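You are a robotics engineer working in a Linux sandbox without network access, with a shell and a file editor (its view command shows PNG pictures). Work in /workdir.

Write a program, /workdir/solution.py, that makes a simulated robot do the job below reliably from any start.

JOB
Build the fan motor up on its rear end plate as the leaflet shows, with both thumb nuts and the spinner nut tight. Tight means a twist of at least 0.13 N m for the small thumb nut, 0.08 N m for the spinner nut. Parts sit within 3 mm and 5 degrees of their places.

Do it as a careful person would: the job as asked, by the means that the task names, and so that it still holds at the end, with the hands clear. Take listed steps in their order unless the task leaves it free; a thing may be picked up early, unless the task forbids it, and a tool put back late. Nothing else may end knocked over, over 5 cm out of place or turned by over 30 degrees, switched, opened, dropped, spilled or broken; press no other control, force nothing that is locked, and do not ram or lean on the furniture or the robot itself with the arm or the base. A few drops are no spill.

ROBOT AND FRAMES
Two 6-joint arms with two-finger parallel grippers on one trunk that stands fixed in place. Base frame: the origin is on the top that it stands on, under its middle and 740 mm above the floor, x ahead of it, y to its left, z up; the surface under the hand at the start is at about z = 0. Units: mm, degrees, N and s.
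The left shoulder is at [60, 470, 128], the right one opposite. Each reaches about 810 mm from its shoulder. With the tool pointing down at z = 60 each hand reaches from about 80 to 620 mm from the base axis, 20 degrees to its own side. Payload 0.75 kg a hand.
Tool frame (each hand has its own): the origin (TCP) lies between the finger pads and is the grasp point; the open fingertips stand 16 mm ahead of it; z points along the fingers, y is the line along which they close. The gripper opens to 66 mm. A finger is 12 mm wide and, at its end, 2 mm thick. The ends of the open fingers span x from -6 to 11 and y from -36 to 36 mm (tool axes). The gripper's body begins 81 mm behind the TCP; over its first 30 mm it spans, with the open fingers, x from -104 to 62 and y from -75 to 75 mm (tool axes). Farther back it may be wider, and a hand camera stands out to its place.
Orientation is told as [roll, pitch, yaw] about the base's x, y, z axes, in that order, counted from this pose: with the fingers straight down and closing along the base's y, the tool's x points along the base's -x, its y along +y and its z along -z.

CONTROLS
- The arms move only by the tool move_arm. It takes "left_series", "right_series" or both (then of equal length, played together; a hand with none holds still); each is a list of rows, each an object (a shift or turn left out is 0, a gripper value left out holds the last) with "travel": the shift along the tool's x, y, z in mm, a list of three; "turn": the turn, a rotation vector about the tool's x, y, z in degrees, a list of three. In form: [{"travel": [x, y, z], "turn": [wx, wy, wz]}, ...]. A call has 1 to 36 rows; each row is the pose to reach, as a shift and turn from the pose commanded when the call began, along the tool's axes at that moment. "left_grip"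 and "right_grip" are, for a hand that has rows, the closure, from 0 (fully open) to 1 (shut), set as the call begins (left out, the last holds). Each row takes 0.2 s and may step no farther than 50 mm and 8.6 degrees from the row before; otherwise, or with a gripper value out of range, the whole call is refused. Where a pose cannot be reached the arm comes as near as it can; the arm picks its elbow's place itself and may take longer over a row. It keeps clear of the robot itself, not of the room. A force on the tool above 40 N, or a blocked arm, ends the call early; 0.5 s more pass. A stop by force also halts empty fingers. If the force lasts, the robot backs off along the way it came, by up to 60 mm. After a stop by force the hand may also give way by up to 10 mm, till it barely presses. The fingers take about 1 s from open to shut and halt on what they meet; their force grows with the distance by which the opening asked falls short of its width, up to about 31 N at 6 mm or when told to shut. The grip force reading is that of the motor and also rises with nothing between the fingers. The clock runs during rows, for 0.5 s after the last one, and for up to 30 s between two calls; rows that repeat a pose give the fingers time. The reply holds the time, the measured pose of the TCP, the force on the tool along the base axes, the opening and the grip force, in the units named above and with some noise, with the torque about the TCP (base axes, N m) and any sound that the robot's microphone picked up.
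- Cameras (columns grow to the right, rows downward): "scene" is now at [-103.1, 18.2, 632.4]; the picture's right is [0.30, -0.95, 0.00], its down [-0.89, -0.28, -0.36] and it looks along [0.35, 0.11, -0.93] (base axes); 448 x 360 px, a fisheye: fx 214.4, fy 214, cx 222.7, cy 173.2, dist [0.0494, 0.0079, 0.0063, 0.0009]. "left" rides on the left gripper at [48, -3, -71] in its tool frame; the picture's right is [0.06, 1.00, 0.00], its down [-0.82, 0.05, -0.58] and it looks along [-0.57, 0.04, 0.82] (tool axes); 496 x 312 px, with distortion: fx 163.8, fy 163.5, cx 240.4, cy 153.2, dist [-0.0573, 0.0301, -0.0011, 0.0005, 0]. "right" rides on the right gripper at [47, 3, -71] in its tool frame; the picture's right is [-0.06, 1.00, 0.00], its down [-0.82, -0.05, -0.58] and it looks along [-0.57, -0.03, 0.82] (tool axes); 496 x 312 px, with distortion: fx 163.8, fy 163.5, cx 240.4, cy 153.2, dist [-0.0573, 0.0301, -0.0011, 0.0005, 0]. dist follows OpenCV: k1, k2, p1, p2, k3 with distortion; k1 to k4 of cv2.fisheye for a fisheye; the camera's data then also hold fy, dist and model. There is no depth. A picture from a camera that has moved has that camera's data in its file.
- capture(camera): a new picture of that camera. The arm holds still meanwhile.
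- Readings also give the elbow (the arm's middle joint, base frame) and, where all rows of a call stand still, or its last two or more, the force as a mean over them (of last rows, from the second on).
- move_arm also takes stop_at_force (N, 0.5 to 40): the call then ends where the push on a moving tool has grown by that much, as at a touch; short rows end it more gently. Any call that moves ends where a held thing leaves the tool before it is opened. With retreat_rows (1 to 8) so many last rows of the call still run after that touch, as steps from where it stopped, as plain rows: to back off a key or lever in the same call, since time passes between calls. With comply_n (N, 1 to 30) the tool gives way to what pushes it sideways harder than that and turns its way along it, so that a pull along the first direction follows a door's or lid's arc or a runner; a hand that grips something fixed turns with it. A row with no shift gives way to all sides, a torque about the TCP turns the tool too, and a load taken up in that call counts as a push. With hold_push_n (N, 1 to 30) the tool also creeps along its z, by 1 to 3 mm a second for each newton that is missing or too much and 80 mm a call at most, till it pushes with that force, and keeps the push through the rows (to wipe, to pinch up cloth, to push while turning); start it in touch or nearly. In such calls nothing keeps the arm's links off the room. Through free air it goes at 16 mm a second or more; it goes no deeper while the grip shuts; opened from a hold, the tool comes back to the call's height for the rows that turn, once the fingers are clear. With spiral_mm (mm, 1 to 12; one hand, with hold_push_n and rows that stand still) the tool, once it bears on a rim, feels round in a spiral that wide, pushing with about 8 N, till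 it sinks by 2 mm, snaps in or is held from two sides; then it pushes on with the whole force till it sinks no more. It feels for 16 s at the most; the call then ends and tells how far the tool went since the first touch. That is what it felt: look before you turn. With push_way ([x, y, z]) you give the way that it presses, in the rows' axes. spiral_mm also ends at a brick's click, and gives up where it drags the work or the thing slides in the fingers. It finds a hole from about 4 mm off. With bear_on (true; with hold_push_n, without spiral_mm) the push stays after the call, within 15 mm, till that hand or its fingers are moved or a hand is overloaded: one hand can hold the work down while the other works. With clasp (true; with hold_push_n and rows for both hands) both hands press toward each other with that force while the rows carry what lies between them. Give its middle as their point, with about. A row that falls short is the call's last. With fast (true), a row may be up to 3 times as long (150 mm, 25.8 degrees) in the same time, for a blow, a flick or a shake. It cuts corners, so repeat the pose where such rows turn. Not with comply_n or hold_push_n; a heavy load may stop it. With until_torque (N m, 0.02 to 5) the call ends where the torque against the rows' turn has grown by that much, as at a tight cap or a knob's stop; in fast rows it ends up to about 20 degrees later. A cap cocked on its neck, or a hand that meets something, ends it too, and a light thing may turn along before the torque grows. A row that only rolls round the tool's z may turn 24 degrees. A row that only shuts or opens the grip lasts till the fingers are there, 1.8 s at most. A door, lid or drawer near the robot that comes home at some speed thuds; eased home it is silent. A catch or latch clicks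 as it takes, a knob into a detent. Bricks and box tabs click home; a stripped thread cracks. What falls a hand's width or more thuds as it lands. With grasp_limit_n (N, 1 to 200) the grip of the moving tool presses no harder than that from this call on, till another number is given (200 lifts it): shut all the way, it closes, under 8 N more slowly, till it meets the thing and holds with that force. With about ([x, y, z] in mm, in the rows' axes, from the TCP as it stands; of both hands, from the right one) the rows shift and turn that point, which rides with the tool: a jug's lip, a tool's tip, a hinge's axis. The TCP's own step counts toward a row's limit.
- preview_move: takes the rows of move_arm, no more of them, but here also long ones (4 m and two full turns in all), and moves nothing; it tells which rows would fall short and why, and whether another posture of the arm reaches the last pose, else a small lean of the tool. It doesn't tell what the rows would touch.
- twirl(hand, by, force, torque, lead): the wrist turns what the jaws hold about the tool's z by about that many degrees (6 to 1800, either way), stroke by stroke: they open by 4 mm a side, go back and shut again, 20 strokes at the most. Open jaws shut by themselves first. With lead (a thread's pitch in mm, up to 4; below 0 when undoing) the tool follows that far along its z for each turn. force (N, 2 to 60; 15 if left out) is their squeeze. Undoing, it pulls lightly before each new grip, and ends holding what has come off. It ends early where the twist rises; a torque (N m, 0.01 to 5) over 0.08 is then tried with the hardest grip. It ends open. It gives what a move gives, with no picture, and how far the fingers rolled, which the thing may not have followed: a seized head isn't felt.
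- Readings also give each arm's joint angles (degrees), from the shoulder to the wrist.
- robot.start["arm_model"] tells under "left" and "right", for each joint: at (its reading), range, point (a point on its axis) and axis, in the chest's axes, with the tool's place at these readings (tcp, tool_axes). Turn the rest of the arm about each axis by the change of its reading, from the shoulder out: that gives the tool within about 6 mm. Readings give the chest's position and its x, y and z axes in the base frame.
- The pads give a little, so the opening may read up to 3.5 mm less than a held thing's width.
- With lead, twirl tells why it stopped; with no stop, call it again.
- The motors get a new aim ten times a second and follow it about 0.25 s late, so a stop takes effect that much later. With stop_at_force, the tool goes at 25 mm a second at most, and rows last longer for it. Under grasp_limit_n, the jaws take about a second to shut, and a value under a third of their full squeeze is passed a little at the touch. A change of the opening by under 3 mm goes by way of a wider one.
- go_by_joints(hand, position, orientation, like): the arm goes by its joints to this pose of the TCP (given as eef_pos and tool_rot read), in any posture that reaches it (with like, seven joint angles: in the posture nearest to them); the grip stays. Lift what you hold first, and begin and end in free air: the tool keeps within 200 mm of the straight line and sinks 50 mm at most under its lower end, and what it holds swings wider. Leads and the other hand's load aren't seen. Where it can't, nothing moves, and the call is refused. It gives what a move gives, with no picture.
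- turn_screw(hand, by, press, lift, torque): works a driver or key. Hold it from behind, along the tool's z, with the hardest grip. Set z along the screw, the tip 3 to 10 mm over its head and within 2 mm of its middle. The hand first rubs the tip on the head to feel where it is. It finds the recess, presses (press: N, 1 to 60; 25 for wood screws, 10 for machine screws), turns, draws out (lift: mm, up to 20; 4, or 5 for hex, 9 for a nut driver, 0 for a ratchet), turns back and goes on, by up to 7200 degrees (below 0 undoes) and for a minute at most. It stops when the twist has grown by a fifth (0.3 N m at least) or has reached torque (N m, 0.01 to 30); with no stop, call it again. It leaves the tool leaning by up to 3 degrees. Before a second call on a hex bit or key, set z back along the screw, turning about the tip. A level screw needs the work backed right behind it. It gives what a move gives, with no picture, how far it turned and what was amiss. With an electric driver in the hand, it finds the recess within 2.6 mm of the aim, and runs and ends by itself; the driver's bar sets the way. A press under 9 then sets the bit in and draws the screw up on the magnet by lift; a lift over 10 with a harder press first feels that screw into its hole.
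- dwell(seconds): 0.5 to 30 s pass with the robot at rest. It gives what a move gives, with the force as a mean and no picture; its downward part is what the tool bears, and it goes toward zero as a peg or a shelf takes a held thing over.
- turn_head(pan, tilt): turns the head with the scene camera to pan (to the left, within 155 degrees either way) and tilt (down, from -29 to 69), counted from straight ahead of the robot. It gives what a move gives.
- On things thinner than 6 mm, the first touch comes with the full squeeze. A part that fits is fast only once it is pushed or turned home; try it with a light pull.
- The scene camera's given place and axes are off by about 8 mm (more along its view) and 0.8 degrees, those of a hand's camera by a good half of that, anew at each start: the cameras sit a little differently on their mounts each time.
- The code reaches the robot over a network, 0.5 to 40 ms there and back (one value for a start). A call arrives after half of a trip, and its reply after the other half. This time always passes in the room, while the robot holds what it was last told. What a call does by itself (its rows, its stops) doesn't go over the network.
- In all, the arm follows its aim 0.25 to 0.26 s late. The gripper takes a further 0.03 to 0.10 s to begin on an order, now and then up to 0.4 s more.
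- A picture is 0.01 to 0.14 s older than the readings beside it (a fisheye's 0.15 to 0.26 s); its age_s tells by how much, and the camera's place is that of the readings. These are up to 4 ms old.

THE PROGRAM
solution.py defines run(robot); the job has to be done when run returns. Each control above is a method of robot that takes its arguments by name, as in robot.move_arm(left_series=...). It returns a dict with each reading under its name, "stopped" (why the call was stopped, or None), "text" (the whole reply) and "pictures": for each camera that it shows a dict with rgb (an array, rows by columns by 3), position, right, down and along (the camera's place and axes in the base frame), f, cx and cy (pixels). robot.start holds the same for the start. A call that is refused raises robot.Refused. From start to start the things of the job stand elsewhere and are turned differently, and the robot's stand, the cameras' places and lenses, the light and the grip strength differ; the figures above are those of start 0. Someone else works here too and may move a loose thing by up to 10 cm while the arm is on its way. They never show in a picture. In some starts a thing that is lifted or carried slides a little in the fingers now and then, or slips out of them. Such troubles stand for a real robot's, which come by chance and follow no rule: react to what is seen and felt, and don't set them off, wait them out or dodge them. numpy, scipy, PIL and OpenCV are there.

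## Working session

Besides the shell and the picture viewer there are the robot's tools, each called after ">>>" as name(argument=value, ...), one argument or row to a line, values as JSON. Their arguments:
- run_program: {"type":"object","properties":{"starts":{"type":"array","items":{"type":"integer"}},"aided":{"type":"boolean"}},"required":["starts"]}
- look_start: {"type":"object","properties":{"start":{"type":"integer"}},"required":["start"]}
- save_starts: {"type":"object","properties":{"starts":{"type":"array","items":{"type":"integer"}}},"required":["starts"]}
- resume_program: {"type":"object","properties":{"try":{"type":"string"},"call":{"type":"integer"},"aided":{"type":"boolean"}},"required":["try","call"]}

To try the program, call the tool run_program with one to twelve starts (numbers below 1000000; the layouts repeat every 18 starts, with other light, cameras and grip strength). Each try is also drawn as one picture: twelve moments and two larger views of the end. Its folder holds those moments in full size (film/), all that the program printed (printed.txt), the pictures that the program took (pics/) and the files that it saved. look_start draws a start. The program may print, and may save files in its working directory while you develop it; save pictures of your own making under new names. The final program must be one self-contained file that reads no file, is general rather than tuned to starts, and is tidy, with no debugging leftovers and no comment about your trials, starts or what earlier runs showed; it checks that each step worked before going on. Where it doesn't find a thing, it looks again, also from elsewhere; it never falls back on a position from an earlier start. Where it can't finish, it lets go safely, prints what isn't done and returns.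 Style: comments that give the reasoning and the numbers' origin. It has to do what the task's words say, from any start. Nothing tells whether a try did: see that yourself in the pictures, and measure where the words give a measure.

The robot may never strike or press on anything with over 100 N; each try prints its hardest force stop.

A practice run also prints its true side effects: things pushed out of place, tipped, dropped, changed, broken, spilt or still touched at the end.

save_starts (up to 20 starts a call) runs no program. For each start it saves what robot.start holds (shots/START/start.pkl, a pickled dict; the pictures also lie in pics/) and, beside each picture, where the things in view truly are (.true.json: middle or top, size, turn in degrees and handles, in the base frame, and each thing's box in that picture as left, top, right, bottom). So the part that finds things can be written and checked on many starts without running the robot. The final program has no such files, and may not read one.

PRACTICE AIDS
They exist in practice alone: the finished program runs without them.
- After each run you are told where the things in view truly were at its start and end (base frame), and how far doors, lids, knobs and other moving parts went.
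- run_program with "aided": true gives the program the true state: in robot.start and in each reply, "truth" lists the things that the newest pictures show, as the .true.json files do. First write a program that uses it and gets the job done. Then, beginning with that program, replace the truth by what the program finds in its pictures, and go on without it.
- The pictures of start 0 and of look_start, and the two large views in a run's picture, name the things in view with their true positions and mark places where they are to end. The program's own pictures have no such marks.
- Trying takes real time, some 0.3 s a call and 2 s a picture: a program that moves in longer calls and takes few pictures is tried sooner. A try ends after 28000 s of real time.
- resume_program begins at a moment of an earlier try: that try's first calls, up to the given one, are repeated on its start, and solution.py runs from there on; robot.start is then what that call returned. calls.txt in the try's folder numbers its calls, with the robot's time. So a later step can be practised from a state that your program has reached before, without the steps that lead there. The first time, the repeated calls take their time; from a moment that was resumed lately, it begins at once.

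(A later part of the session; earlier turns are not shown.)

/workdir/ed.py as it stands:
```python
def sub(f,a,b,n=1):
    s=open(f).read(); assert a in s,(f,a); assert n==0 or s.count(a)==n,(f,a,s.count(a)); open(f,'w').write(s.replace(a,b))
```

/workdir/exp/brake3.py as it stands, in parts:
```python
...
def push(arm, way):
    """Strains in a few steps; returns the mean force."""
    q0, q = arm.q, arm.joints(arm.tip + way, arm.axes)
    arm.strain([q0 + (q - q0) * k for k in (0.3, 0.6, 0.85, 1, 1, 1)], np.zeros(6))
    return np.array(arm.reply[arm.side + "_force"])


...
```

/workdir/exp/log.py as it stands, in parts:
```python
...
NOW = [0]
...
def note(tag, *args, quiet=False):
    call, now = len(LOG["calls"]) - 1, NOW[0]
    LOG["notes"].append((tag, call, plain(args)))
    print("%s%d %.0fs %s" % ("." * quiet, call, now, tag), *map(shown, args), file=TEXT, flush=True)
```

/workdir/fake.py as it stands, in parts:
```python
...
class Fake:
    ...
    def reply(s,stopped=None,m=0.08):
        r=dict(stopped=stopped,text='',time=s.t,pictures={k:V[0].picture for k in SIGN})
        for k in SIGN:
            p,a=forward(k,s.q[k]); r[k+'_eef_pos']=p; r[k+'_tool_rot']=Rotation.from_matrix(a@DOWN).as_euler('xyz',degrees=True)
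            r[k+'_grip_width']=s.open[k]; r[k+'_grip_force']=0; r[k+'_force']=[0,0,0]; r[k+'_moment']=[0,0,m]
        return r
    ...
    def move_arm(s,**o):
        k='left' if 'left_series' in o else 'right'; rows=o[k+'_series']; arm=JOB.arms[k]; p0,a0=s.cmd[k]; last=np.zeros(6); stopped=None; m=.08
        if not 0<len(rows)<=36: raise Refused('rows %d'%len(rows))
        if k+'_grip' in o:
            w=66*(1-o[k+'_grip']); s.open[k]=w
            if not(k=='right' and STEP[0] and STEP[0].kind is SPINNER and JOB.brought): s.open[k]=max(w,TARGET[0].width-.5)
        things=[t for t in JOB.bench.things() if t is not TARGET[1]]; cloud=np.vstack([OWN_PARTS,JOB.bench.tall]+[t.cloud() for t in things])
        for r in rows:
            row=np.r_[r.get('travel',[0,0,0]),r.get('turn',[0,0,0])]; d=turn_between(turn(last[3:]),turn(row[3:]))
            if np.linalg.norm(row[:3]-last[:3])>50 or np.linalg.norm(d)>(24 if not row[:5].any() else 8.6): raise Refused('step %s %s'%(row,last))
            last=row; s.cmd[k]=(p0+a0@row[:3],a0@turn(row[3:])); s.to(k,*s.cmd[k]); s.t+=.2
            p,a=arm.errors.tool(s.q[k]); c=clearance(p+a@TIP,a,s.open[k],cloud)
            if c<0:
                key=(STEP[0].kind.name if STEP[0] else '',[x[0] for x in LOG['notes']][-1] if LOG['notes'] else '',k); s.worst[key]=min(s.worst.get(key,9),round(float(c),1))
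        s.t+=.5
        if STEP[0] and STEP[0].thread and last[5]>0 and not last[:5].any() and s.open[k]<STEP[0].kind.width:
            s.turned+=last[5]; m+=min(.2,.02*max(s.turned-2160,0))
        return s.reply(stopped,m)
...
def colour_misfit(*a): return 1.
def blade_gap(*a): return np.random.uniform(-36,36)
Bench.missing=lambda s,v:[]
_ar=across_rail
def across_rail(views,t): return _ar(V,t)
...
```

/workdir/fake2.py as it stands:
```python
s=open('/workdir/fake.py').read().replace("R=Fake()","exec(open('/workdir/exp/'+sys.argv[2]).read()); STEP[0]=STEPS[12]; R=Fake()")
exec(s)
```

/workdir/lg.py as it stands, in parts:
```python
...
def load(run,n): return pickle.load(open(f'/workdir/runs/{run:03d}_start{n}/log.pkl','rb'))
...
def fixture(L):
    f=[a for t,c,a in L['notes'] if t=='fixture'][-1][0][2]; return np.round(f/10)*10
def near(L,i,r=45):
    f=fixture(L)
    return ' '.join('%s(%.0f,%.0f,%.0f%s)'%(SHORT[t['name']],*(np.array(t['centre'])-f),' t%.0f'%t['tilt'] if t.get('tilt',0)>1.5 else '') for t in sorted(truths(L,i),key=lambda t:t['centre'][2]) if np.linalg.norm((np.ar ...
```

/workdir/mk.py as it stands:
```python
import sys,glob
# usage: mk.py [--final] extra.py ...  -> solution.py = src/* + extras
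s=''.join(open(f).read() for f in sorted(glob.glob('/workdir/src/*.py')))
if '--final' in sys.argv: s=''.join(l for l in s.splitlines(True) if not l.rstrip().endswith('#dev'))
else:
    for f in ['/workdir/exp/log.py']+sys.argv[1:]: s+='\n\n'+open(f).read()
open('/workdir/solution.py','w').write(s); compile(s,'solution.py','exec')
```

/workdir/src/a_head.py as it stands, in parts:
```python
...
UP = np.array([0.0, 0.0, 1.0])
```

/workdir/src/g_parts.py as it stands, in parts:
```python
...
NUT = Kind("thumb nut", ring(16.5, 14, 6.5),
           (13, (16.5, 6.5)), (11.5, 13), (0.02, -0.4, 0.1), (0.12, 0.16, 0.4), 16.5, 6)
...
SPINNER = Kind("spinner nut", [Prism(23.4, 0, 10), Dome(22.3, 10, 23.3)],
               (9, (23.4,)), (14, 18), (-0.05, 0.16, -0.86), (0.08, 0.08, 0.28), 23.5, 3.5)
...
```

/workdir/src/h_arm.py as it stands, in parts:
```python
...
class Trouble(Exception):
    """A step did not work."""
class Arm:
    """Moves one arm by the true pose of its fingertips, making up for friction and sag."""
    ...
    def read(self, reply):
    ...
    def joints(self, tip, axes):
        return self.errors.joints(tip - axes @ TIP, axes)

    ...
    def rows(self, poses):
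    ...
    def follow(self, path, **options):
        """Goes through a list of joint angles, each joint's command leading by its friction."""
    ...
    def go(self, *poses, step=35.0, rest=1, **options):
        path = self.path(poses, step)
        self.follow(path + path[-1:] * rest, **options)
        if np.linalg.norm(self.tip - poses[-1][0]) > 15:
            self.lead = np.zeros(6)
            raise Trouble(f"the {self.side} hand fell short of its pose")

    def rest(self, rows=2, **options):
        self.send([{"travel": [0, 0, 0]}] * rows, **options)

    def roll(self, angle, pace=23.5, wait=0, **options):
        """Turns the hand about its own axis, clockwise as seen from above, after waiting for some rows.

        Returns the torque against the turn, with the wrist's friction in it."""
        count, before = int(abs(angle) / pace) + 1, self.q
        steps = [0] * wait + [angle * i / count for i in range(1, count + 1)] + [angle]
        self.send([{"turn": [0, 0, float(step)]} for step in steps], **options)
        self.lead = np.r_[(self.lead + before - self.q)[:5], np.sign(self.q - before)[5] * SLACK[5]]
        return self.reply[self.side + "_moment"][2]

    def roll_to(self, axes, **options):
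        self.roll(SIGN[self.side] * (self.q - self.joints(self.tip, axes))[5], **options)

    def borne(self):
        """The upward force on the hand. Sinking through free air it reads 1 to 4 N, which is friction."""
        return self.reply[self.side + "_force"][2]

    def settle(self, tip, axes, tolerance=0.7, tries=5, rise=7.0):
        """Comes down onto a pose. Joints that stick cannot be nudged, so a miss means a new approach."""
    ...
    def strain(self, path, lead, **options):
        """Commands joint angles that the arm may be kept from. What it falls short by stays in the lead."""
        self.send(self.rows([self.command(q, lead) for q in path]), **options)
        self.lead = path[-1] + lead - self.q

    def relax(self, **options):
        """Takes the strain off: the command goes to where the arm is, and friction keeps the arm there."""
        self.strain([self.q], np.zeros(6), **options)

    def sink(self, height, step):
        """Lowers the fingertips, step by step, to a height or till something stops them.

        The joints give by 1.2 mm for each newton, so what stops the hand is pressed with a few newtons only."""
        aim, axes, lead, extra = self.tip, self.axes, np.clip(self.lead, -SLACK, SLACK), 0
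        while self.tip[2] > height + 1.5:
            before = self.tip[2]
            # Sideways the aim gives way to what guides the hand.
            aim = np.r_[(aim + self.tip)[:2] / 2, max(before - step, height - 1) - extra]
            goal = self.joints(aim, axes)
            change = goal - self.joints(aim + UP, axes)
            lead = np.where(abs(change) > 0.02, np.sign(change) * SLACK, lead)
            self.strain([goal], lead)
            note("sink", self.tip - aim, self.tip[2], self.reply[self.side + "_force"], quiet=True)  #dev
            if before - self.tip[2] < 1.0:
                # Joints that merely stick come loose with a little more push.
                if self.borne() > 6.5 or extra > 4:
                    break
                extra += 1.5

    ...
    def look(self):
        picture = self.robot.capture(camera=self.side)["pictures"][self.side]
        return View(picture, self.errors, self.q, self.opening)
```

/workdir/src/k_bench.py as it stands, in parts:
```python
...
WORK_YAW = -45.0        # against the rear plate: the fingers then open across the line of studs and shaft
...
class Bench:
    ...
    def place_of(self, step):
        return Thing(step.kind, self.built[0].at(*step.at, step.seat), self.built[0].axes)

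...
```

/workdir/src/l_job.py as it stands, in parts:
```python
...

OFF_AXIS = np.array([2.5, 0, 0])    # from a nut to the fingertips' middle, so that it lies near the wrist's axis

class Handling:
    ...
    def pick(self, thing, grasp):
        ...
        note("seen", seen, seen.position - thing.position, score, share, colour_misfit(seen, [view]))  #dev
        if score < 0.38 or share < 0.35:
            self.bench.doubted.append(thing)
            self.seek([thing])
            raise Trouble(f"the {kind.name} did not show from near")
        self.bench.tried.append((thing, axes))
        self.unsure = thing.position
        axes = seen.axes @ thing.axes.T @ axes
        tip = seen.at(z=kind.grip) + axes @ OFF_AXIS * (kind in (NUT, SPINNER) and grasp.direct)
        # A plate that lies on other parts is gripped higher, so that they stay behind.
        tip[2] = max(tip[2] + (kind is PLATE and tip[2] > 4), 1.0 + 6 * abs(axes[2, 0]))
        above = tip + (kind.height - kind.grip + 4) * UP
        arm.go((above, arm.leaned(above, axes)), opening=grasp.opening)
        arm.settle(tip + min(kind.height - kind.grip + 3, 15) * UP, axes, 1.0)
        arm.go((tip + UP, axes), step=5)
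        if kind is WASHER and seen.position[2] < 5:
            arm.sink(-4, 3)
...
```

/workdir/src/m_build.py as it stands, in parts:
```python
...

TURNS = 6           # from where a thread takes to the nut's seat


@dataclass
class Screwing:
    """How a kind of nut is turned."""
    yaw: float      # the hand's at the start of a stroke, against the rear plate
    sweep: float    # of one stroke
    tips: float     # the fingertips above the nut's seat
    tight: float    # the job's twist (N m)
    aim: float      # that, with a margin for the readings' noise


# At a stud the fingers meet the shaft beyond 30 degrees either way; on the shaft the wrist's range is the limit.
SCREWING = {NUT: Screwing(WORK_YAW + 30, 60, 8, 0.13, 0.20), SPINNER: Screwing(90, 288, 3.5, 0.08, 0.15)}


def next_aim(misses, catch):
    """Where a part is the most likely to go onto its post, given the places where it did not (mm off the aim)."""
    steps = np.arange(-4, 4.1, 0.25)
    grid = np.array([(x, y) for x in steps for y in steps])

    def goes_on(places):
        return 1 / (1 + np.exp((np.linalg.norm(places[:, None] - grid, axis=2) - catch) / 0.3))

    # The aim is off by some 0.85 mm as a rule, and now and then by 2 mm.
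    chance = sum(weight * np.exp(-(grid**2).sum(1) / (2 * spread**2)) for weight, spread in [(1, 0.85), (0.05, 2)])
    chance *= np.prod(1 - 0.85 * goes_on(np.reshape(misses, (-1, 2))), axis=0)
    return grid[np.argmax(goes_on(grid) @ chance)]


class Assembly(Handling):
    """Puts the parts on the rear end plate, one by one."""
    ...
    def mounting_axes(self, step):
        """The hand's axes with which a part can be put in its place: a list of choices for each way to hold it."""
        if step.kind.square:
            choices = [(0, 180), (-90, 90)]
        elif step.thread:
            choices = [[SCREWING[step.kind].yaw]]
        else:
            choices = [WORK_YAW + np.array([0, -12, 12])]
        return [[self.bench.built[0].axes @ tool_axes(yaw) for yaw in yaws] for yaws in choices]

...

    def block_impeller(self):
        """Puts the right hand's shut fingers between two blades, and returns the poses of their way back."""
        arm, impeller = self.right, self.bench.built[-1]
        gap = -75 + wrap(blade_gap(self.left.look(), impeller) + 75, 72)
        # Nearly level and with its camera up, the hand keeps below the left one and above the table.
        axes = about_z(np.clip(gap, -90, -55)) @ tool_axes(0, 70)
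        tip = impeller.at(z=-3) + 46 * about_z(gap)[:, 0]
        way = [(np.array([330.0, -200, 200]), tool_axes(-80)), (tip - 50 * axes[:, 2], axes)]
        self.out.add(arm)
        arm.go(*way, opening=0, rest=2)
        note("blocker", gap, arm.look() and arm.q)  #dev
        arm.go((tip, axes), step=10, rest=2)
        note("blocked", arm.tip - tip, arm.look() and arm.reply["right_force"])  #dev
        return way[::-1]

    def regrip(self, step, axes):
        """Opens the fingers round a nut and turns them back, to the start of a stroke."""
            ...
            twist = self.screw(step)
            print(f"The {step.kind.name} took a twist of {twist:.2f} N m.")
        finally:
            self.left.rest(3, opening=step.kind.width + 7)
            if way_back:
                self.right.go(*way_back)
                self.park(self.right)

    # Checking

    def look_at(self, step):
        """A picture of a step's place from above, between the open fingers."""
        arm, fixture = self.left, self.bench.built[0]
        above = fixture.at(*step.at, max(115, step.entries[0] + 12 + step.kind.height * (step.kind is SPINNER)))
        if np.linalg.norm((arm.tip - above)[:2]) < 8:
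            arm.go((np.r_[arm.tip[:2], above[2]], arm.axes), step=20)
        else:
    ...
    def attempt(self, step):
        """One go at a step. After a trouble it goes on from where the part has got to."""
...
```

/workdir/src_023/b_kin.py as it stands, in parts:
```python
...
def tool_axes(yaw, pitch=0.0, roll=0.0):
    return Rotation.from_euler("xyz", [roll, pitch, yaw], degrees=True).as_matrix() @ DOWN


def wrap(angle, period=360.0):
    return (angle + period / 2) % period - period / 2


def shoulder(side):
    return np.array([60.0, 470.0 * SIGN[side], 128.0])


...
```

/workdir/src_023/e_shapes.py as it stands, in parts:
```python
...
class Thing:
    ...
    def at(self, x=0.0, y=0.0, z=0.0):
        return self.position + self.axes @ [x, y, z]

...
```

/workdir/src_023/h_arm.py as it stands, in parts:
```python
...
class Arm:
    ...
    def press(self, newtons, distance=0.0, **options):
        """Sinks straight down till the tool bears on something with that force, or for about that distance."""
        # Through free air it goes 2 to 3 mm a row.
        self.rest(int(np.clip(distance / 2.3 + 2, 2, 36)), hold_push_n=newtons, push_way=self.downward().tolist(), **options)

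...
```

```bash
cd /workdir && cat > e40.py <<'E'
from ed import sub
import re
m='src/m_build.py'; s=open(m).read()
a=s.index("TURNS = 6"); b=s.index("def next_aim")
s=s[:a]+'''@dataclass
class Stroke:
    """One way of turning a nut."""
    sweep: float
    tips: float                 # the fingertips above the nut's seat
    gap: float                  # how much wider than the nut the fingers open between strokes
    aside: float = OFF_AXIS     # from the nut to the fingertips' middle, along the hand's x
    push: tuple = (0, 0, 0)     # what the hand pushes with meanwhile (N), along its axes in mid-stroke
    limit: float = 0.0          # a stroke that ends at a twist (N m) is made slowly


THREAD = 6 * 360        # degrees from where a nut's thread takes to its seat: 6 mm at a pitch of 1 mm
# At a stud the fingers meet the shaft beyond 30 degrees either way, and beyond 15 if they reach far down.
RUN_NUT = Stroke(60, 8, 7)
SEAT_NUT = Stroke(26, 2.5, 9, limit=0.06)
# Flat pads slip on a thumb nut at about 0.12 N m. Wedged between the pads' edges, it takes well over 0.13.
WEDGE_NUT = Stroke(26, 2.5, 9, aside=8.5, push=(-23, 0, 0), limit=0.2)
# Nothing can get hold of the rotor, so its bearings brake it: by 0.004 N m for each newton across the shaft's
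# end, and by 0.003 along it. The spinner nut's 0.08 N m thus take 20 N, and the arm stops at 40.
RUN_SPINNER = Stroke(288, 3.5, 14, push=(0, 0, 9))
SEAT_SPINNER = Stroke(40, 3.5, 14, push=(0, 28, 10), limit=0.05)
TIGHTEN_SPINNER = Stroke(40, 3.5, 14, push=(0, 28, 10), limit=0.16)


'''+s[b:]
a=s.index("    def block_impeller"); b=s.index("    # Checking")
s=s[:a]+'''    def regrip(self, step, how, axes):
        """Opens the fingers round a nut and takes them to the start of a stroke."""
        arm = self.left
        tip = self.bench.place_of(step).at(z=how.tips) + self.bias + how.aside * axes[:, 0]
        arm.roll_to(axes, wait=2, opening=step.kind.width + how.gap)
        for _ in range(3):
            if arm.tip[2] > tip[2] + 15:
                arm.settle(tip + 22 * UP, axes, 1.2)
            if abs(arm.tip - tip).max() < (1.0 if how.limit else 2.2) or arm.settle(tip, axes, 1.0, rise=5)[2] < 3:
                return
            note("on top", arm.tip - tip)  #dev
            arm.go((tip + 25 * UP, axes))
        raise Trouble(f"the fingers would not go down round the {step.kind.name}")

    def stroke(self, step, how, yaw):
        """Grips a nut anew and turns it, with this yaw in mid-stroke. Tells whether the twist reached its limit."""
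        arm, width, reached = self.left, step.kind.width, False
        self.regrip(step, how, tool_axes(yaw + how.sweep / 2))
        if how is RUN_NUT:
            arm.roll(how.sweep, pace=21, wait=2, opening=width - 8)
        else:
            arm.rest(1, opening=0)
        if abs(arm.opening - width) > 3:
            raise Trouble(f"the {step.kind.name} is not between the fingers")
        if how is not RUN_NUT:
            start = arm.q
            try:
                arm.press(tool_axes(yaw) @ how.push)
                reached = arm.twist(how.sweep, how.limit)
            finally:
                # The rotor has play in its bearings, and is put upright again.
                arm.relax()
                if any(how.push[:2]):
                    arm.follow([np.r_[start[:5], arm.q[5]]] * 3)
                arm.rest(2, opening=width + how.gap)
        return reached

    def fasten(self, step):
        """Runs a nut down its thread till its seat is felt, and makes it tight."""
        if step.kind is NUT:
            run, seat, tighten = RUN_NUT, SEAT_NUT, WEDGE_NUT
            run_yaw = yaw = self.bench.built[0].yaw() + WORK_YAW
        else:
            run, seat, tighten = RUN_SPINNER, SEAT_SPINNER, TIGHTEN_SPINNER
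            # The wrist's range centres on the line from the shoulder, and only along that line can the arm push hard.
            x, y, _ = self.bench.built[0].position - shoulder("left")
            run_yaw = np.degrees(np.arctan2(y, x))
            yaw = run_yaw + 90
        try:
            # A run too long does no harm: at the seat the fingers slip, or the rotor turns along.
            for angle in (THREAD - 60, 360, 360):
                for _ in range(int(np.ceil(angle / run.sweep))):
                    self.stroke(step, run, run_yaw)
                if any(self.stroke(step, seat, yaw) for _ in range(2)):
                    break
            else:
                print(f"The {step.kind.name}'s seat was not felt.")
            for _ in range(3):
                self.stroke(step, tighten, yaw)
        finally:
            self.left.rest(2, opening=step.kind.width + tighten.gap)

'''+s[b:]
open(m,'w').write(s)
sub(m,"choices = [[SCREWING[step.kind].yaw]]","choices = [[WORK_YAW + RUN_NUT.sweep / 2]]")
sub('src/l_job.py',"OFF_AXIS = np.array([2.5, 0, 0])    # from a nut to the fingertips' middle, so that it lies near the wrist's axis",
 "OFF_AXIS = 2.5      # from a nut to the fingertips' middle along the hand's x, so that it lies near the wrist's axis")
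sub('src/l_job.py',"tip = seen.at(z=kind.grip) + axes @ OFF_AXIS * (kind","tip = seen.at(z=kind.grip) + OFF_AXIS * axes[:, 0] * (kind")
j='src/j_find.py'; s=open(j).read(); s=s[:s.index("\n\ndef blade_gap")]; open(j,'w').write(s)
h='src/h_arm.py'
sub(h,'''after waiting for some rows.

        Returns the torque against the turn, with the wrist's friction in it."""''','''after waiting for some rows."""''')
sub(h,'''        return self.reply[self.side + "_moment"][2]
''','')
sub(h,'''    def borne(self):''','''    def twist(self, angle, limit):
        """Rolls against a resistance. Tells whether the torque grew by the limit (N m), if there is one."""
        try:
            self.roll(angle, **({"pace": 2.5, "until_torque": limit} if limit else {"pace": 21}))
        except Trouble as stop:
            return "torque grew" in str(stop)
        return False

    def borne(self):''')
sub(h,'''    def sink(self''','''    def press(self, force):
        """Strains against the fixed thing in the fingers, till the hand pushes with this force (base axes)."""
        tip, axes, way = self.tip, self.axes, np.zeros(3)
        # Level, on the line from the shoulder, the arm gives by 0.55 mm for each newton; upright by 1 mm.
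        parts = [(part, give) for part, give in [(force * [1, 1, 0], 0.55), (force * UP, 1.0)] if np.linalg.norm(part) > 1]
        missing = [1.0] * len(parts)
        for _ in range(3):
            if max(missing, default=0) < 0.1:
                break
            way = way + sum(np.clip(share, -0.3, 0.3 if way.any() else 1) * give * part for share, (part, give) in zip(missing, parts))
            self.strain(np.linspace(self.q + self.lead, self.joints(tip + way, axes), 4)[[1, 2, 3, 3, 3]], np.zeros(6))
            missing = [1 + self.reply[self.side + "_force"] @ part / (part @ part) for part, _ in parts]
            note("press", way, self.tip - tip, self.reply[self.side + "_force"], quiet=True)  #dev

    def sink(self''')
E
PYTHONPATH=/workdir python e40.py && grep -n "OFF_AXIS\|\.roll(" src/*.py
cat > exp/gauge.py <<'E'
def true_of(arm, name, near, r=12):
    ts = [t for t in arm.reply.get("truth") or [] if t["name"] == name and np.linalg.norm(np.array(t["centre"][:2]) - near[:2]) < r and t["centre"][2] > 60]
    return (*ts[0]["centre"], ts[0]["yaw"], ts[0].get("tilt", 0)) if ts else (np.nan,) * 5


def phase(job, step):
    place = job.bench.place_of(step).position
    if step.kind is NUT:
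        return true_of(job.left, "small thumb nut", place)[3]
    return true_of(job.left, "spinner nut", place)[3] - true_of(job.left, "motor rotor", place)[3]


GAUGE = {}


def mount(self, step, mount=Assembly.mount):
    mount(self, step)
    if step.thread:
        if step.kind is SPINNER:
            self.left.look()
        GAUGE[step] = {"left": 2160 - 59.5, "last": phase(self, step), "zero": phase(self, step) + 59.5, "n": 0}


def stroke(self, step, how, yaw, stroke=Assembly.stroke):
    arm, g = self.left, GAUGE.get(step)
    if g is None or "truth" not in arm.reply:
        reached = stroke(self, step, how, yaw)
        if how is not RUN_NUT:
            note("S", how.limit, np.nan, np.nan, reached, LAST)
        return reached
    before = g["left"]
    reached = stroke(self, step, how, yaw)
    now = phase(self, step)
    if not np.isfinite(now) and g["n"] < 4:
        g["n"] += 1
        arm.look()
        now = phase(self, step)
    if np.isfinite(now) and np.isfinite(g["last"]):
        g["left"] += wrap(now - g["last"] + how.sweep / 2) - how.sweep / 2
    if np.isfinite(now):
        g["last"] = now
    if how is not RUN_NUT:
        place = self.bench.built[0].position
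        note("S", how.limit, before, g["left"], reached, LAST, true_of(arm, "spinner nut", place), true_of(arm, "fan impeller", place))
    return reached


LAST = {}


def twist(self, angle, limit, twist=Arm.twist):
    force, q, tip = self.reply["left_force"], self.q, self.tip
    reached = twist(self, angle, limit)
    LAST.update(force=np.array(force), rolled=abs(self.q - q)[5], moment=self.reply["left_moment"][2], after=np.array(self.reply["left_force"]),
                grip=self.reply["left_grip_force"], opening=self.opening, stop=bool(self.reply["stopped"]), moved=self.tip - tip)
    return reached


def attempt2(self, step, attempt=Assembly.attempt):
    if NOW[0] > 2300:
        raise Trouble("dev time limit")
    attempt(self, step)


Assembly.mount, Assembly.stroke, Assembly.attempt, Arm.twist = mount, stroke, attempt2, twist
E
cat > t35.py <<'E'
from lg import *
import sys
run=int(sys.argv[1])
for n in map(int,sys.argv[2:]):
    L=load(run,n); f=fixture(L); print('start',n); runs=[]
    for t,c,a in L['notes']:
        if t=='STEP' and 'nut' in a[0]: print(' ',a[0])
        if t in('on top','TROUBLE'): print('   ',c,t,a[0])
        if t!='S': continue
        d=dict(a[4])
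        if a[0]==0: runs.append('%.0f(%.0f)'%(a[2],d['force'][2])); continue
        if runs: print('    run',*runs); runs=[]
        print('   ',c,a[0],'%.0f>%.0f'%(a[1],a[2]),'HIT' if a[3] else 'stop' if d['stop'] else '-','r%.0f m%.2f F%.0f/%.0f>%.0f/%.0f g%.0f o%.1f'%(d['rolled'],d['moment'],np.hypot(*d['force'][:2]),d['force'][2],np.hypot(*d['after'][:2]),d['after'][2],d['grip'],d['opening']),
           'spi(%.0f %.0f %.0f t%.0f) imp(z%.0f t%.0f)'%(*(np.array(a[5][:3])-f),a[5][4],a[6][2],a[6][4]) if len(a)>5 and np.isfinite(a[5][0]) else '')
E
sed -i 's/^def blade_gap.*$//' fake.py
python - <<'E'
from ed import sub
sub('/workdir/fake.py',"s.turned+=last[5]; m+=min(.2,.02*max(s.turned-2160,0))","s.turned+=last[5]; stopped='the torque grew' if s.turned>2170 and o.get('until_torque',1)<.1 else None")
sub('/workdir/fake.py',"r[k+'_force']=[0,0,0]","r[k+'_force']=[0.,0.,0.]")
E
python mk.py exp/gauge.py && time python fake2.py 1 gauge.py 2>&1 | tail -8; grep -c press /tmp/fake1/log.txt; tail -12 /tmp/fake1/log.txt | cut -c1-200
```

```text
src/h_arm.py:136:        self.roll(SIGN[self.side] * (self.q - self.joints(self.tip, axes))[5], **options)
src/h_arm.py:141:            self.roll(angle, **({"pace": 2.5, "until_torque": limit} if limit else {"pace": 21}))
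src/l_job.py:16:OFF_AXIS = 2.5      # from a nut to the fingertips' middle along the hand's x, so that it lies near the wrist's axis
src/l_job.py:192:        tip = seen.at(z=kind.grip) + OFF_AXIS * axes[:, 0] * (kind in (NUT, SPINNER) and grasp.direct)
src/m_build.py:11:    aside: float = OFF_AXIS     # from the nut to the fingertips' middle, along the hand's x
src/m_build.py:142:                    arm.roll(60)
src/m_build.py:180:            arm.roll(how.sweep, pace=21, wait=2, opening=width - 8)
1 time 1480 calls 1165 cpu 23 near: {('thumb nut', 'tug', 'left'): -1.0, ('thumb nut', 'S', 'left'): -0.4, ('thumb nut', 'press', 'left'): -0.6, ('spinner nut', 'tug', 'left'): -1.2, ('spinner nut', 'press', 'left'): -4.9, ('spinner nut', 'S', 'left'): -3.8} odd: {}
54
.1136 1438s press [-13.34  20.72 -16.  ] [-12.6   19.5  -17.61] [0.00 0.00 0.00]
1140 1445s S 0.16 nan nan False force:[0. 0. 0.] rolled:39.74 moment:0.08 after:[0. 0. 0.] grip:0 opening:23.00 stop:False moved:[-0.96  2.05  0.  ]
.1144 1450s press [ -8.34  12.95 -10.  ] [ -7.49  11.58 -11.92] [0.00 0.00 0.00]
.1145 1452s press [-10.84  16.83 -13.  ] [ -9.99  15.45 -14.89] [0.00 0.00 0.00]
.1146 1453s press [-13.34  20.72 -16.  ] [-12.49  19.32 -17.87] [0.00 0.00 0.00]
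1150 1460s S 0.16 nan nan False force:[0. 0. 0.] rolled:39.74 moment:0.08 after:[0. 0. 0.] grip:0 opening:23.00 stop:False moved:[-0.96  2.05  0.01]
.1153 1464s press [ -8.34  12.95 -10.  ] [ -7.47  11.56 -11.95] [0.00 0.00 0.00]
.1154 1465s press [-10.84  16.83 -13.  ] [ -9.97  15.43 -14.93] [0.00 0.00 0.00]
.1155 1467s press [-13.34  20.72 -16.  ] [-12.48  19.3  -17.9 ] [0.00 0.00 0.00]
1159 1474s S 0.16 nan nan False force:[0. 0. 0.] rolled:39.74 moment:0.08 after:[0. 0. 0.] grip:0 opening:23.00 stop:False moved:[-0.95  2.05  0.01]
1163 1477s inspect spinner nut [0. 0. 0.] 0.00 0.60 0.60 1.00
1164 1480s END 17
real	0m23.835s
user	0m26.599s
sys	0m0.423s
```

```bash
cd /workdir
python mk.py exp/gauge.py; df -h /workdir | tail -1; du -sh runs
```

```text
/dev/vda        252G  3.1G   79G   4% /
1.7G	runs
```

>>> run_program(
  starts=[2,6,17,3,5,8,11,12],
  aided=true,
)

```text
start 2: the program ran to its end; ended at 1937 s after 1339 calls; force stops 0; side effects: none; picture: runs/029_start2/film.png
truly, at the start (base frame, mm): motor bearing middle [253.0, 178.0, 21.0], turned -109.0 degrees; motor bearing middle [270.0, 229.0, 21.0], turned -109.0 degrees; stud sleeve middle [168.0, 139.0, 8.0], turned 88.0 degrees; stud sleeve middle [264.0, 60.0, 8.0], turned 42.0 degrees; stud sleeve middle [404.0, 75.0, 8.0], turned 46.0 degrees; wound stator middle [389.0, 3.0, 18.0], turned 64.0 degrees; motor rotor middle [127.0, 54.0, 64.0], turned 7.0 degrees; shaft spacer middle [325.0, 301.0, 7.0], turned -128.0 degrees; front end plate middle [224.0, 333.0, 5.0], turned 76.0 degrees; fibre washer middle [406.0, 241.0, 18.0], turned -92.0 degrees; fibre washer middle [370.0, 242.0, 18.0], turned -92.0 degrees; drive collar middle [449.0, -250.0, 5.0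], turned -14.0 degrees; fan impeller middle [415.0, -138.0, 11.0], turned -92.0 degrees; small thumb nut middle [389.0, -281.0, 7.0], turned 118.0 degrees; spinner nut middle [255.0, 15.0, 12.0], turned -70.0 degrees; rotor block middle [275.0, -95.0, 13.0], turned -90.0 degrees
truly, at the end (base frame, mm): stud sleeve middle [287.0, 53.0, 74.0], turned -111.0 degrees; stud sleeve middle [333.0, 8.0, 74.0], turned 134.0 degrees; stud sleeve middle [333.0, 7.0, 38.0], turned 59.0 degrees; wound stator middle [310.0, 30.0, 56.0], turned -90.0 degrees; motor rotor middle [310.0, 30.0, 85.0], turned 154.0 degrees; front end plate middle [310.0, 31.0, 86.0], turned 90.0 degrees; fibre washer middle [333.0, 7.0, 88.0], turned -137.0 degrees; fan impeller middle [310.0, 31.0, 130.0], turned 23.0 degrees; small thumb nut middle [287.0, 53.0, 96.0], turned 172.0 degrees; small thumb nut middle [333.0, 7.0, 96.0], turned -57.0 degrees; spinner nut middle [310.0, 31.0, 153.0], turned -139.0 degrees; wide wedge middle [261.0, -384.0, 26.0], turned -90.0 degrees; wide wedge middle [297.0, -384.0, 26.0], turned -90.0 degrees; wide wedge middle [261.0, -346.0, 26.0], turned -90.0 degrees; wide wedge middle [297.0, -346.0, 26.0], turned -90.0 degrees; wide wedge middle [333.0, -346.0, 26.0], turned -90.0 degrees
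Trying again, as a sleeve was not where it had been.
Trying again, as the left hand fell short of its pose.

start 6: the program ran to its end; ended at 2188 s after 1431 calls; force stops 0; side effects: none; picture: runs/029_start6/film.png
truly, at the start (base frame, mm): motor bearing middle [213.0, 39.0, 21.0], turned -97.0 degrees; motor bearing middle [219.0, 92.0, 21.0], turned -97.0 degrees; stud sleeve middle [195.0, -46.0, 8.0], turned -32.0 degrees; stud sleeve middle [367.0, 74.0, 8.0], turned 15.0 degrees; stud sleeve middle [218.0, 198.0, 8.0], turned 127.0 degrees; wound stator middle [319.0, 254.0, 18.0], turned 161.0 degrees; motor rotor middle [365.0, -1.0, 64.0], turned -67.0 degrees; shaft spacer middle [241.0, 294.0, 7.0], turned 65.0 degrees; front end plate middle [174.0, -77.0, 19.0], turned -159.0 degrees; fibre washer middle [428.0, 220.0, 18.0], turned -90.0 degrees; fibre washer middle [392.0, 220.0, 18.0], turned -90.0 degrees; drive collar middle [176.0, -184.0, 5.0], turned 67.0 degrees; fan impeller middle [389.0, -131.0, 11.0], turned -95.0 degrees; small thumb nut middle [172.0, -92.0, 7.0], turned -78.0 degrees; spinner nut middle [525.0, -217.0, 12.0], turned 7.0 degrees; rotor block middle [275.0, -95.0, 13.0], turned -90.0 degrees
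truly, at the end (base frame, mm): stud sleeve middle [287.0, 53.0, 74.0], turned 75.0 degrees; stud sleeve middle [333.0, 7.0, 38.0], turned -48.0 degrees; stud sleeve middle [333.0, 7.0, 74.0], turned 142.0 degrees; wound stator middle [310.0, 30.0, 56.0], turned 90.0 degrees; motor rotor middle [310.0, 30.0, 85.0], turned 41.0 degrees; front end plate middle [310.0, 30.0, 86.0], turned -90.0 degrees; fibre washer middle [333.0, 7.0, 88.0], turned -143.0 degrees; fan impeller middle [310.0, 31.0, 130.0], turned 5.0 degrees; small thumb nut middle [333.0, 7.0, 96.0], turned -28.0 degrees; spinner nut middle [310.0, 30.0, 153.0], turned -52.0 degrees; wide wedge middle [261.0, -384.0, 26.0], turned -90.0 degrees; wide wedge middle [297.0, -384.0, 26.0], turned -90.0 degrees; wide wedge middle [261.0, -346.0, 26.0], turned -90.0 degrees; wide wedge middle [333.0, -384.0, 26.0], turned -90.0 degrees; wide wedge middle [297.0, -346.0, 26.0], turned -90.0 degrees; wide wedge middle [333.0, -346.0, 26.0], turned -90.0 degrees

start 17: the program ran to its end; ended at 1836 s after 1260 calls; force stops 0; side effects: none; picture: runs/029_start17/film.png
truly, at the start (base frame, mm): motor bearing middle [225.0, 133.0, 21.0], turned -69.0 degrees; motor bearing middle [205.0, 183.0, 21.0], turned -69.0 degrees; stud sleeve middle [148.0, 172.0, 8.0], turned -28.0 degrees; stud sleeve middle [440.0, 87.0, 8.0], turned 171.0 degrees; stud sleeve middle [291.0, 9.0, 8.0], turned 9.0 degrees; stud sleeve middle [256.0, 295.0, 8.0], turned -125.0 degrees; wound stator middle [178.0, 327.0, 18.0], turned -128.0 degrees; motor rotor middle [297.0, 215.0, 64.0], turned -175.0 degrees; shaft spacer middle [254.0, 363.0, 7.0], turned 112.0 degrees; front end plate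 middle [394.0, 294.0, 24.0], turned 21.0 degrees; drive collar middle [145.0, 107.0, 5.0], turned -7.0 degrees; fan impeller middle [389.0, -126.0, 11.0], turned -78.0 degrees; small thumb nut middle [255.0, 9.0, 7.0], turned 172.0 degrees; spinner nut middle [140.0, -111.0, 12.0], turned 105.0 degrees; narrow wedge middle [297.0, -646.0, 26.0], turned -90.0 degrees; stator leaflet middle [559.0, -490.0, 133.0], turned -90.0 degrees
truly, at the end (base frame, mm): stud sleeve middle [333.0, 57.0, 74.0], turned 2.0 degrees; stud sleeve middle [333.0, 57.0, 38.0], turned 55.0 degrees; wound stator middle [310.0, 80.0, 56.0], turned -90.0 degrees; motor rotor middle [310.0, 81.0, 85.0], turned -84.0 degrees; shaft spacer middle [310.0, 81.0, 73.0], turned -79.0 degrees; front end plate middle [310.0, 80.0, 86.0], turned 90.0 degrees; fibre washer middle [333.0, 57.0, 88.0], turned -138.0 degrees; fan impeller middle [310.0, 81.0, 130.0], turned -28.0 degrees; small thumb nut middle [333.0, 57.0, 96.0], turned -137.0 degrees; small thumb nut middle [287.0, 103.0, 96.0], turned -147.0 degrees; spinner nut middle [310.0, 81.0, 153.0], turned -76.0 degrees; wide wedge middle [261.0, -334.0, 26.0], turned -90.0 degrees; wide wedge middle [297.0, -334.0, 26.0], turned -90.0 degrees; wide wedge middle [333.0, -334.0, 26.0], turned -90.0 degrees; wide wedge middle [261.0, -296.0, 26.0], turned -90.0 degrees; wide wedge middle [297.0, -296.0, 26.0], turned -90.0 degrees
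Trying again, as a stator was not where it had been.

start 3: the program ran to its end; ended at 1612 s after 1114 calls; force stops 0; side effects: none; picture: runs/029_start3/film.png
truly, at the start (base frame, mm): motor bearing middle [279.0, 294.0, 21.0], turned -83.0 degrees; motor bearing middle [273.0, 347.0, 21.0], turned -83.0 degrees; stud sleeve middle [345.0, 324.0, 8.0], turned -4.0 degrees; stud sleeve middle [160.0, 104.0, 8.0], turned -137.0 degrees; stud sleeve middle [199.0, 96.0, 8.0], turned 70.0 degrees; wound stator middle [72.0, 290.0, 18.0], turned -102.0 degrees; motor rotor middle [232.0, 188.0, 64.0], turned 148.0 degrees; shaft spacer middle [358.0, 97.0, 7.0], turned -143.0 degrees; front end plate middle [221.0, 481.0, 5.0], turned -143.0 degrees; fan impeller middle [382.0, 9.0, 11.0], turned -92.0 degrees; small thumb nut middle [384.0, -94.0, 7.0], turned -49.0 degrees; small thumb nut middle [248.0, -23.0, 7.0], turned 155.0 degrees; spinner nut middle [176.0, -14.0, 12.0], turned 102.0 degrees; bearing rest middle [276.0, 321.0, 9.0], turned -83.0 degrees; stator leaflet middle [559.0, -390.0, 133.0], turned -90.0 degrees; parts rest middle [428.0, 302.0, 9.0], turned -79.0 degrees
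truly, at the end (base frame, mm): stud sleeve middle [333.0, 157.0, 38.0], turned 114.0 degrees; wound stator middle [310.0, 180.0, 56.0], turned -90.0 degrees; front end plate middle [310.0, 180.0, 86.0], turned 90.0 degrees; fan impeller middle [310.0, 181.0, 130.0], turned -77.0 degrees; spinner nut middle [310.0, 180.0, 153.0], turned -150.0 degrees; narrow wedge middle [297.0, -546.0, 26.0], turned -90.0 degrees; bearing rest middle [276.0, 321.0, 9.0], turned -83.0 degrees; wide wedge middle [261.0, -234.0, 26.0], turned -90.0 degrees; wide wedge middle [297.0, -234.0, 26.0], turned -90.0 degrees; wide wedge middle [333.0, -234.0, 26.0], turned -90.0 degrees; wide wedge middle [369.0, -234.0, 26.0], turned -90.0 degrees; wide wedge middle [261.0, -196.0, 26.0], turned -90.0 degrees; wide wedge middle [297.0, -196.0, 26.0], turned -90.0 degrees; wide wedge block middle [315.0, -215.0, 9.0], turned -90.0 degrees; parts rest middle [428.0, 302.0, 9.0], turned -79.0 degrees; wide wedge middle [333.0, -196.0, 26.0], turned -90.0 degrees

start 5: the program ran to its end; ended at 2178 s after 1533 calls; force stops 0; side effects: none; picture: runs/029_start5/film.png
truly, at the start (base frame, mm): motor bearing middle [158.0, 189.0, 21.0], turned -111.0 degrees; motor bearing middle [177.0, 240.0, 21.0], turned -111.0 degrees; stud sleeve middle [390.0, 35.0, 8.0], turned 16.0 degrees; stud sleeve middle [172.0, -26.0, 8.0], turned -29.0 degrees; stud sleeve middle [243.0, 25.0, 8.0], turned 130.0 degrees; stud sleeve middle [387.0, 355.0, 8.0], turned 159.0 degrees; wound stator middle [110.0, 33.0, 18.0], turned 173.0 degrees; motor rotor middle [252.0, 134.0, 64.0], turned -23.0 degrees; front end plate middle [328.0, 351.0, 5.0], turned -88.0 degrees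; drive collar middle [147.0, -114.0, 5.0], turned -8.0 degrees; fan impeller middle [403.0, -111.0, 11.0], turned 177.0 degrees; small thumb nut middle [433.0, 48.0, 7.0], turned 11.0 degrees; small thumb nut middle [306.0, 163.0, 7.0], turned 36.0 degrees; spinner nut middle [272.0, -124.0, 12.0], turned -130.0 degrees; rotor block middle [275.0, -45.0, 13.0], turned -90.0 degrees; parts rest middle [410.0, 220.0, 9.0], turned -90.0 degrees
truly, at the end (base frame, mm): stud sleeve middle [333.0, 58.0, 74.0], turned 1.0 degrees; stud sleeve middle [333.0, 57.0, 38.0], turned 160.0 degrees; wound stator middle [310.0, 80.0, 56.0], turned 90.0 degrees; shaft spacer middle [310.0, 81.0, 73.0], turned -92.0 degrees; front end plate middle [310.0, 81.0, 86.0], turned -90.0 degrees; fan impeller middle [310.0, 80.0, 130.0], turned 30.0 degrees; small thumb nut middle [333.0, 57.0, 96.0], turned 23.0 degrees; small thumb nut middle [287.0, 103.0, 96.0], turned -90.0 degrees; spinner nut middle [310.0, 81.0, 153.0], turned 36.0 degrees; wide wedge middle [261.0, -334.0, 26.0], turned -90.0 degrees; wide wedge middle [297.0, -334.0, 26.0], turned -90.0 degrees; wide wedge middle [261.0, -296.0, 26.0], turned -90.0 degrees; wide wedge middle [297.0, -296.0, 26.0], turned -90.0 degrees; wide wedge middle [369.0, -334.0, 26.0], turned -90.0 degrees; wide wedge middle [333.0, -296.0, 26.0], turned -90.0 degrees; wide wedge block middle [315.0, -315.0, 9.0], turned -90.0 degrees
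Trying again, as the thumb nut did not show from near.
Trying again, as the fingers did not close on the blue collar as they should.
Trying again, as the blue collar would not go into its place.

start 8: the program ran to its end; ended at 1416 s after 1037 calls; force stops 0; side effects: none; picture: runs/029_start8/film.png
truly, at the start (base frame, mm): motor bearing middle [222.0, 238.0, 21.0], turned -99.0 degrees; motor bearing middle [230.0, 291.0, 21.0], turned -99.0 degrees; stud sleeve middle [223.0, 7.0, 8.0], turned -130.0 degrees; stud sleeve middle [388.0, 43.0, 8.0], turned 167.0 degrees; stud sleeve middle [218.0, 82.0, 8.0], turned -77.0 degrees; wound stator middle [397.0, 392.0, 18.0], turned -159.0 degrees; motor rotor middle [298.0, 156.0, 64.0], turned 52.0 degrees; shaft spacer middle [308.0, 347.0, 7.0], turned 81.0 degrees; front end plate middle [153.0, 274.0, 5.0], turned -79.0 degrees; fibre washer middle [407.0, 236.0, 18.0], turned -78.0 degrees; fibre washer middle [372.0, 228.0, 18.0], turned -78.0 degrees; drive collar middle [167.0, -170.0, 5.0], turned -56.0 degrees; fan impeller middle [351.0, -154.0, 11.0], turned -88.0 degrees; small thumb nut middle [281.0, 210.0, 7.0], turned -96.0 degrees; small thumb nut middle [188.0, 124.0, 7.0], turned 78.0 degrees; spinner nut middle [122.0, 73.0, 12.0], turned 54.0 degrees
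truly, at the end (base frame, mm): motor bearing middle [230.0, 291.0, 21.0], turned -99.0 degrees; stud sleeve middle [223.0, 7.0, 8.0], turned -130.0 degrees; stud sleeve middle [333.0, 57.0, 38.0], turned -178.0 degrees; stud sleeve middle [287.0, 103.0, 38.0], turned -14.0 degrees; wound stator middle [310.0, 80.0, 56.0], turned -90.0 degrees; motor rotor middle [157.0, -92.0, 12.0], turned -15.0 degrees; shaft spacer middle [308.0, 347.0, 7.0], turned 81.0 degrees; front end plate middle [153.0, 274.0, 5.0], turned -79.0 degrees; fibre washer middle [407.0, 236.0, 18.0], turned -78.0 degrees; fibre washer middle [372.0, 228.0, 18.0], turned -78.0 degrees; drive collar middle [167.0, -170.0, 5.0], turned -56.0 degrees; fan impeller middle [351.0, -154.0, 11.0], turned -88.0 degrees; small thumb nut middle [281.0, 210.0, 7.0], turned -96.0 degrees; small thumb nut middle [188.0, 124.0, 7.0], turned 78.0 degrees; spinner nut middle [122.0, 73.0, 12.0], turned 54.0 degrees; wide wedge middle [261.0, -334.0, 26.0], turned -90.0 degrees
Trying again, as the rotor would not go into its place.
Trying again, as a rotor was not where it had been.
Trying again, as no rotor is to be seen.
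Trying again, as no rotor is to be seen.
Trying again, as no rotor is to be seen.
Trying again, as no rotor is to be seen.
Stopped, as the rotor could not be fitted. Not done: rotor, red spacer, bearing, sleeve, sleeve, front end plate, washer, washer, thumb nut, thumb nut, blue collar, impeller, spinner nut

start 11: the program ran to its end; ended at 2076 s after 1440 calls; force stops 0; side effects: none; picture: runs/029_start11/film.png
truly, at the start (base frame, mm): motor bearing middle [175.0, 168.0, 21.0], turned -89.0 degrees; motor bearing middle [173.0, 222.0, 21.0], turned -89.0 degrees; stud sleeve middle [192.0, 82.0, 8.0], turned 128.0 degrees; wound stator middle [259.0, 196.0, 18.0], turned -81.0 degrees; motor rotor middle [139.0, -147.0, 64.0], turned -52.0 degrees; shaft spacer middle [324.0, 54.0, 7.0], turned 91.0 degrees; front end plate middle [376.0, 306.0, 5.0], turned -2.0 degrees; fibre washer middle [378.0, 220.0, 18.0], turned -90.0 degrees; fibre washer middle [342.0, 220.0, 18.0], turned -90.0 degrees; drive collar middle [245.0, 97.0, 5.0], turned 93.0 degrees; fan impeller middle [345.0, -94.0, 11.0], turned -81.0 degrees; small thumb nut middle [188.0, -35.0, 7.0], turned -117.0 degrees; spinner nut middle [249.0, -200.0, 12.0], turned 152.0 degrees; parts rest middle [360.0, 170.0, 9.0], turned -90.0 degrees; bearing rest middle [174.0, 195.0, 9.0], turned -89.0 degrees; wide wedge middle [283.0, -384.0, 26.0], turned -90.0 degrees
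truly, at the end (base frame, mm): stud sleeve middle [283.0, 7.0, 38.0], turned -96.0 degrees; stud sleeve middle [283.0, 8.0, 74.0], turned -137.0 degrees; wound stator middle [260.0, 30.0, 56.0], turned -90.0 degrees; motor rotor middle [260.0, 30.0, 85.0], turned -5.0 degrees; front end plate middle [260.0, 30.0, 86.0], turned 90.0 degrees; fibre washer middle [283.0, 7.0, 88.0], turned -145.0 degrees; fan impeller middle [260.0, 31.0, 130.0], turned -38.0 degrees; small thumb nut middle [237.0, 53.0, 96.0], turned -28.0 degrees; small thumb nut middle [283.0, 7.0, 96.0], turned -54.0 degrees; spinner nut middle [260.0, 30.0, 153.0], turned -30.0 degrees; wide wedge middle [247.0, -384.0, 26.0], turned -90.0 degrees; wide wedge middle [211.0, -384.0, 26.0], turned -90.0 degrees; wide wedge middle [283.0, -384.0, 26.0], turned -90.0 degrees; wide wedge middle [247.0, -346.0, 26.0], turned -90.0 degrees; wide wedge middle [211.0, -346.0, 26.0], turned -90.0 degrees; wide wedge middle [319.0, -384.0, 26.0], turned -90.0 degrees
Trying again, as the spinner nut would not go into its place.

start 12: the program ran to its end; ended at 1879 s after 1279 calls; force stops 0; side effects: none; picture: runs/029_start12/film.png
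truly, at the start (base frame, mm): stud sleeve middle [209.0, 440.0, 8.0], turned 118.0 degrees; stud sleeve middle [354.0, 116.0, 8.0], turned 58.0 degrees; wound stator middle [105.0, 328.0, 18.0], turned -76.0 degrees; motor rotor middle [40.0, -122.0, 64.0], turned -164.0 degrees; front end plate middle [282.0, 309.0, 5.0], turned -166.0 degrees; fibre washer middle [384.0, 278.0, 18.0], turned -80.0 degrees; fibre washer middle [348.0, 272.0, 18.0], turned -80.0 degrees; fan impeller middle [250.0, -165.0, 11.0], turned 109.0 degrees; small thumb nut middle [300.0, -37.0, 7.0], turned 95.0 degrees; spinner nut middle [239.0, 171.0, 12.0], turned -17.0 degrees; stator leaflet middle [509.0, -490.0, 133.0], turned -90.0 degrees; parts rest middle [375.0, 226.0, 9.0], turned -80.0 degrees; wide wedge middle [211.0, -334.0, 26.0], turned -90.0 degrees; wide wedge block middle [265.0, -315.0, 9.0], turned -90.0 degrees; wide wedge middle [211.0, -296.0, 26.0], turned -90.0 degrees; bearing rest middle [85.0, 186.0, 9.0], turned -114.0 degrees
truly, at the end (base frame, mm): stud sleeve middle [282.0, 57.0, 74.0], turned 146.0 degrees; stud sleeve middle [283.0, 57.0, 38.0], turned 103.0 degrees; wound stator middle [260.0, 80.0, 56.0], turned -90.0 degrees; front end plate middle [260.0, 80.0, 86.0], turned 90.0 degrees; fan impeller middle [260.0, 80.0, 130.0], turned -108.0 degrees; small thumb nut middle [237.0, 103.0, 96.0], turned 106.0 degrees; small thumb nut middle [283.0, 57.0, 96.0], turned 124.0 degrees; spinner nut middle [260.0, 80.0, 153.0], turned 98.0 degrees; wide wedge middle [247.0, -334.0, 26.0], turned -90.0 degrees; wide wedge middle [283.0, -334.0, 26.0], turned -90.0 degrees; wide wedge middle [211.0, -334.0, 26.0], turned -90.0 degrees; wide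 wedge middle [319.0, -334.0, 26.0], turned -90.0 degrees; wide wedge middle [247.0, -296.0, 26.0], turned -90.0 degrees; wide wedge middle [283.0, -296.0, 26.0], turned -90.0 degrees; wide wedge middle [211.0, -296.0, 26.0], turned -90.0 degrees; wide wedge block middle [265.0, -315.0, 9.0], turned -90.0 degrees
Trying again, as a sleeve was not where it had been.
```

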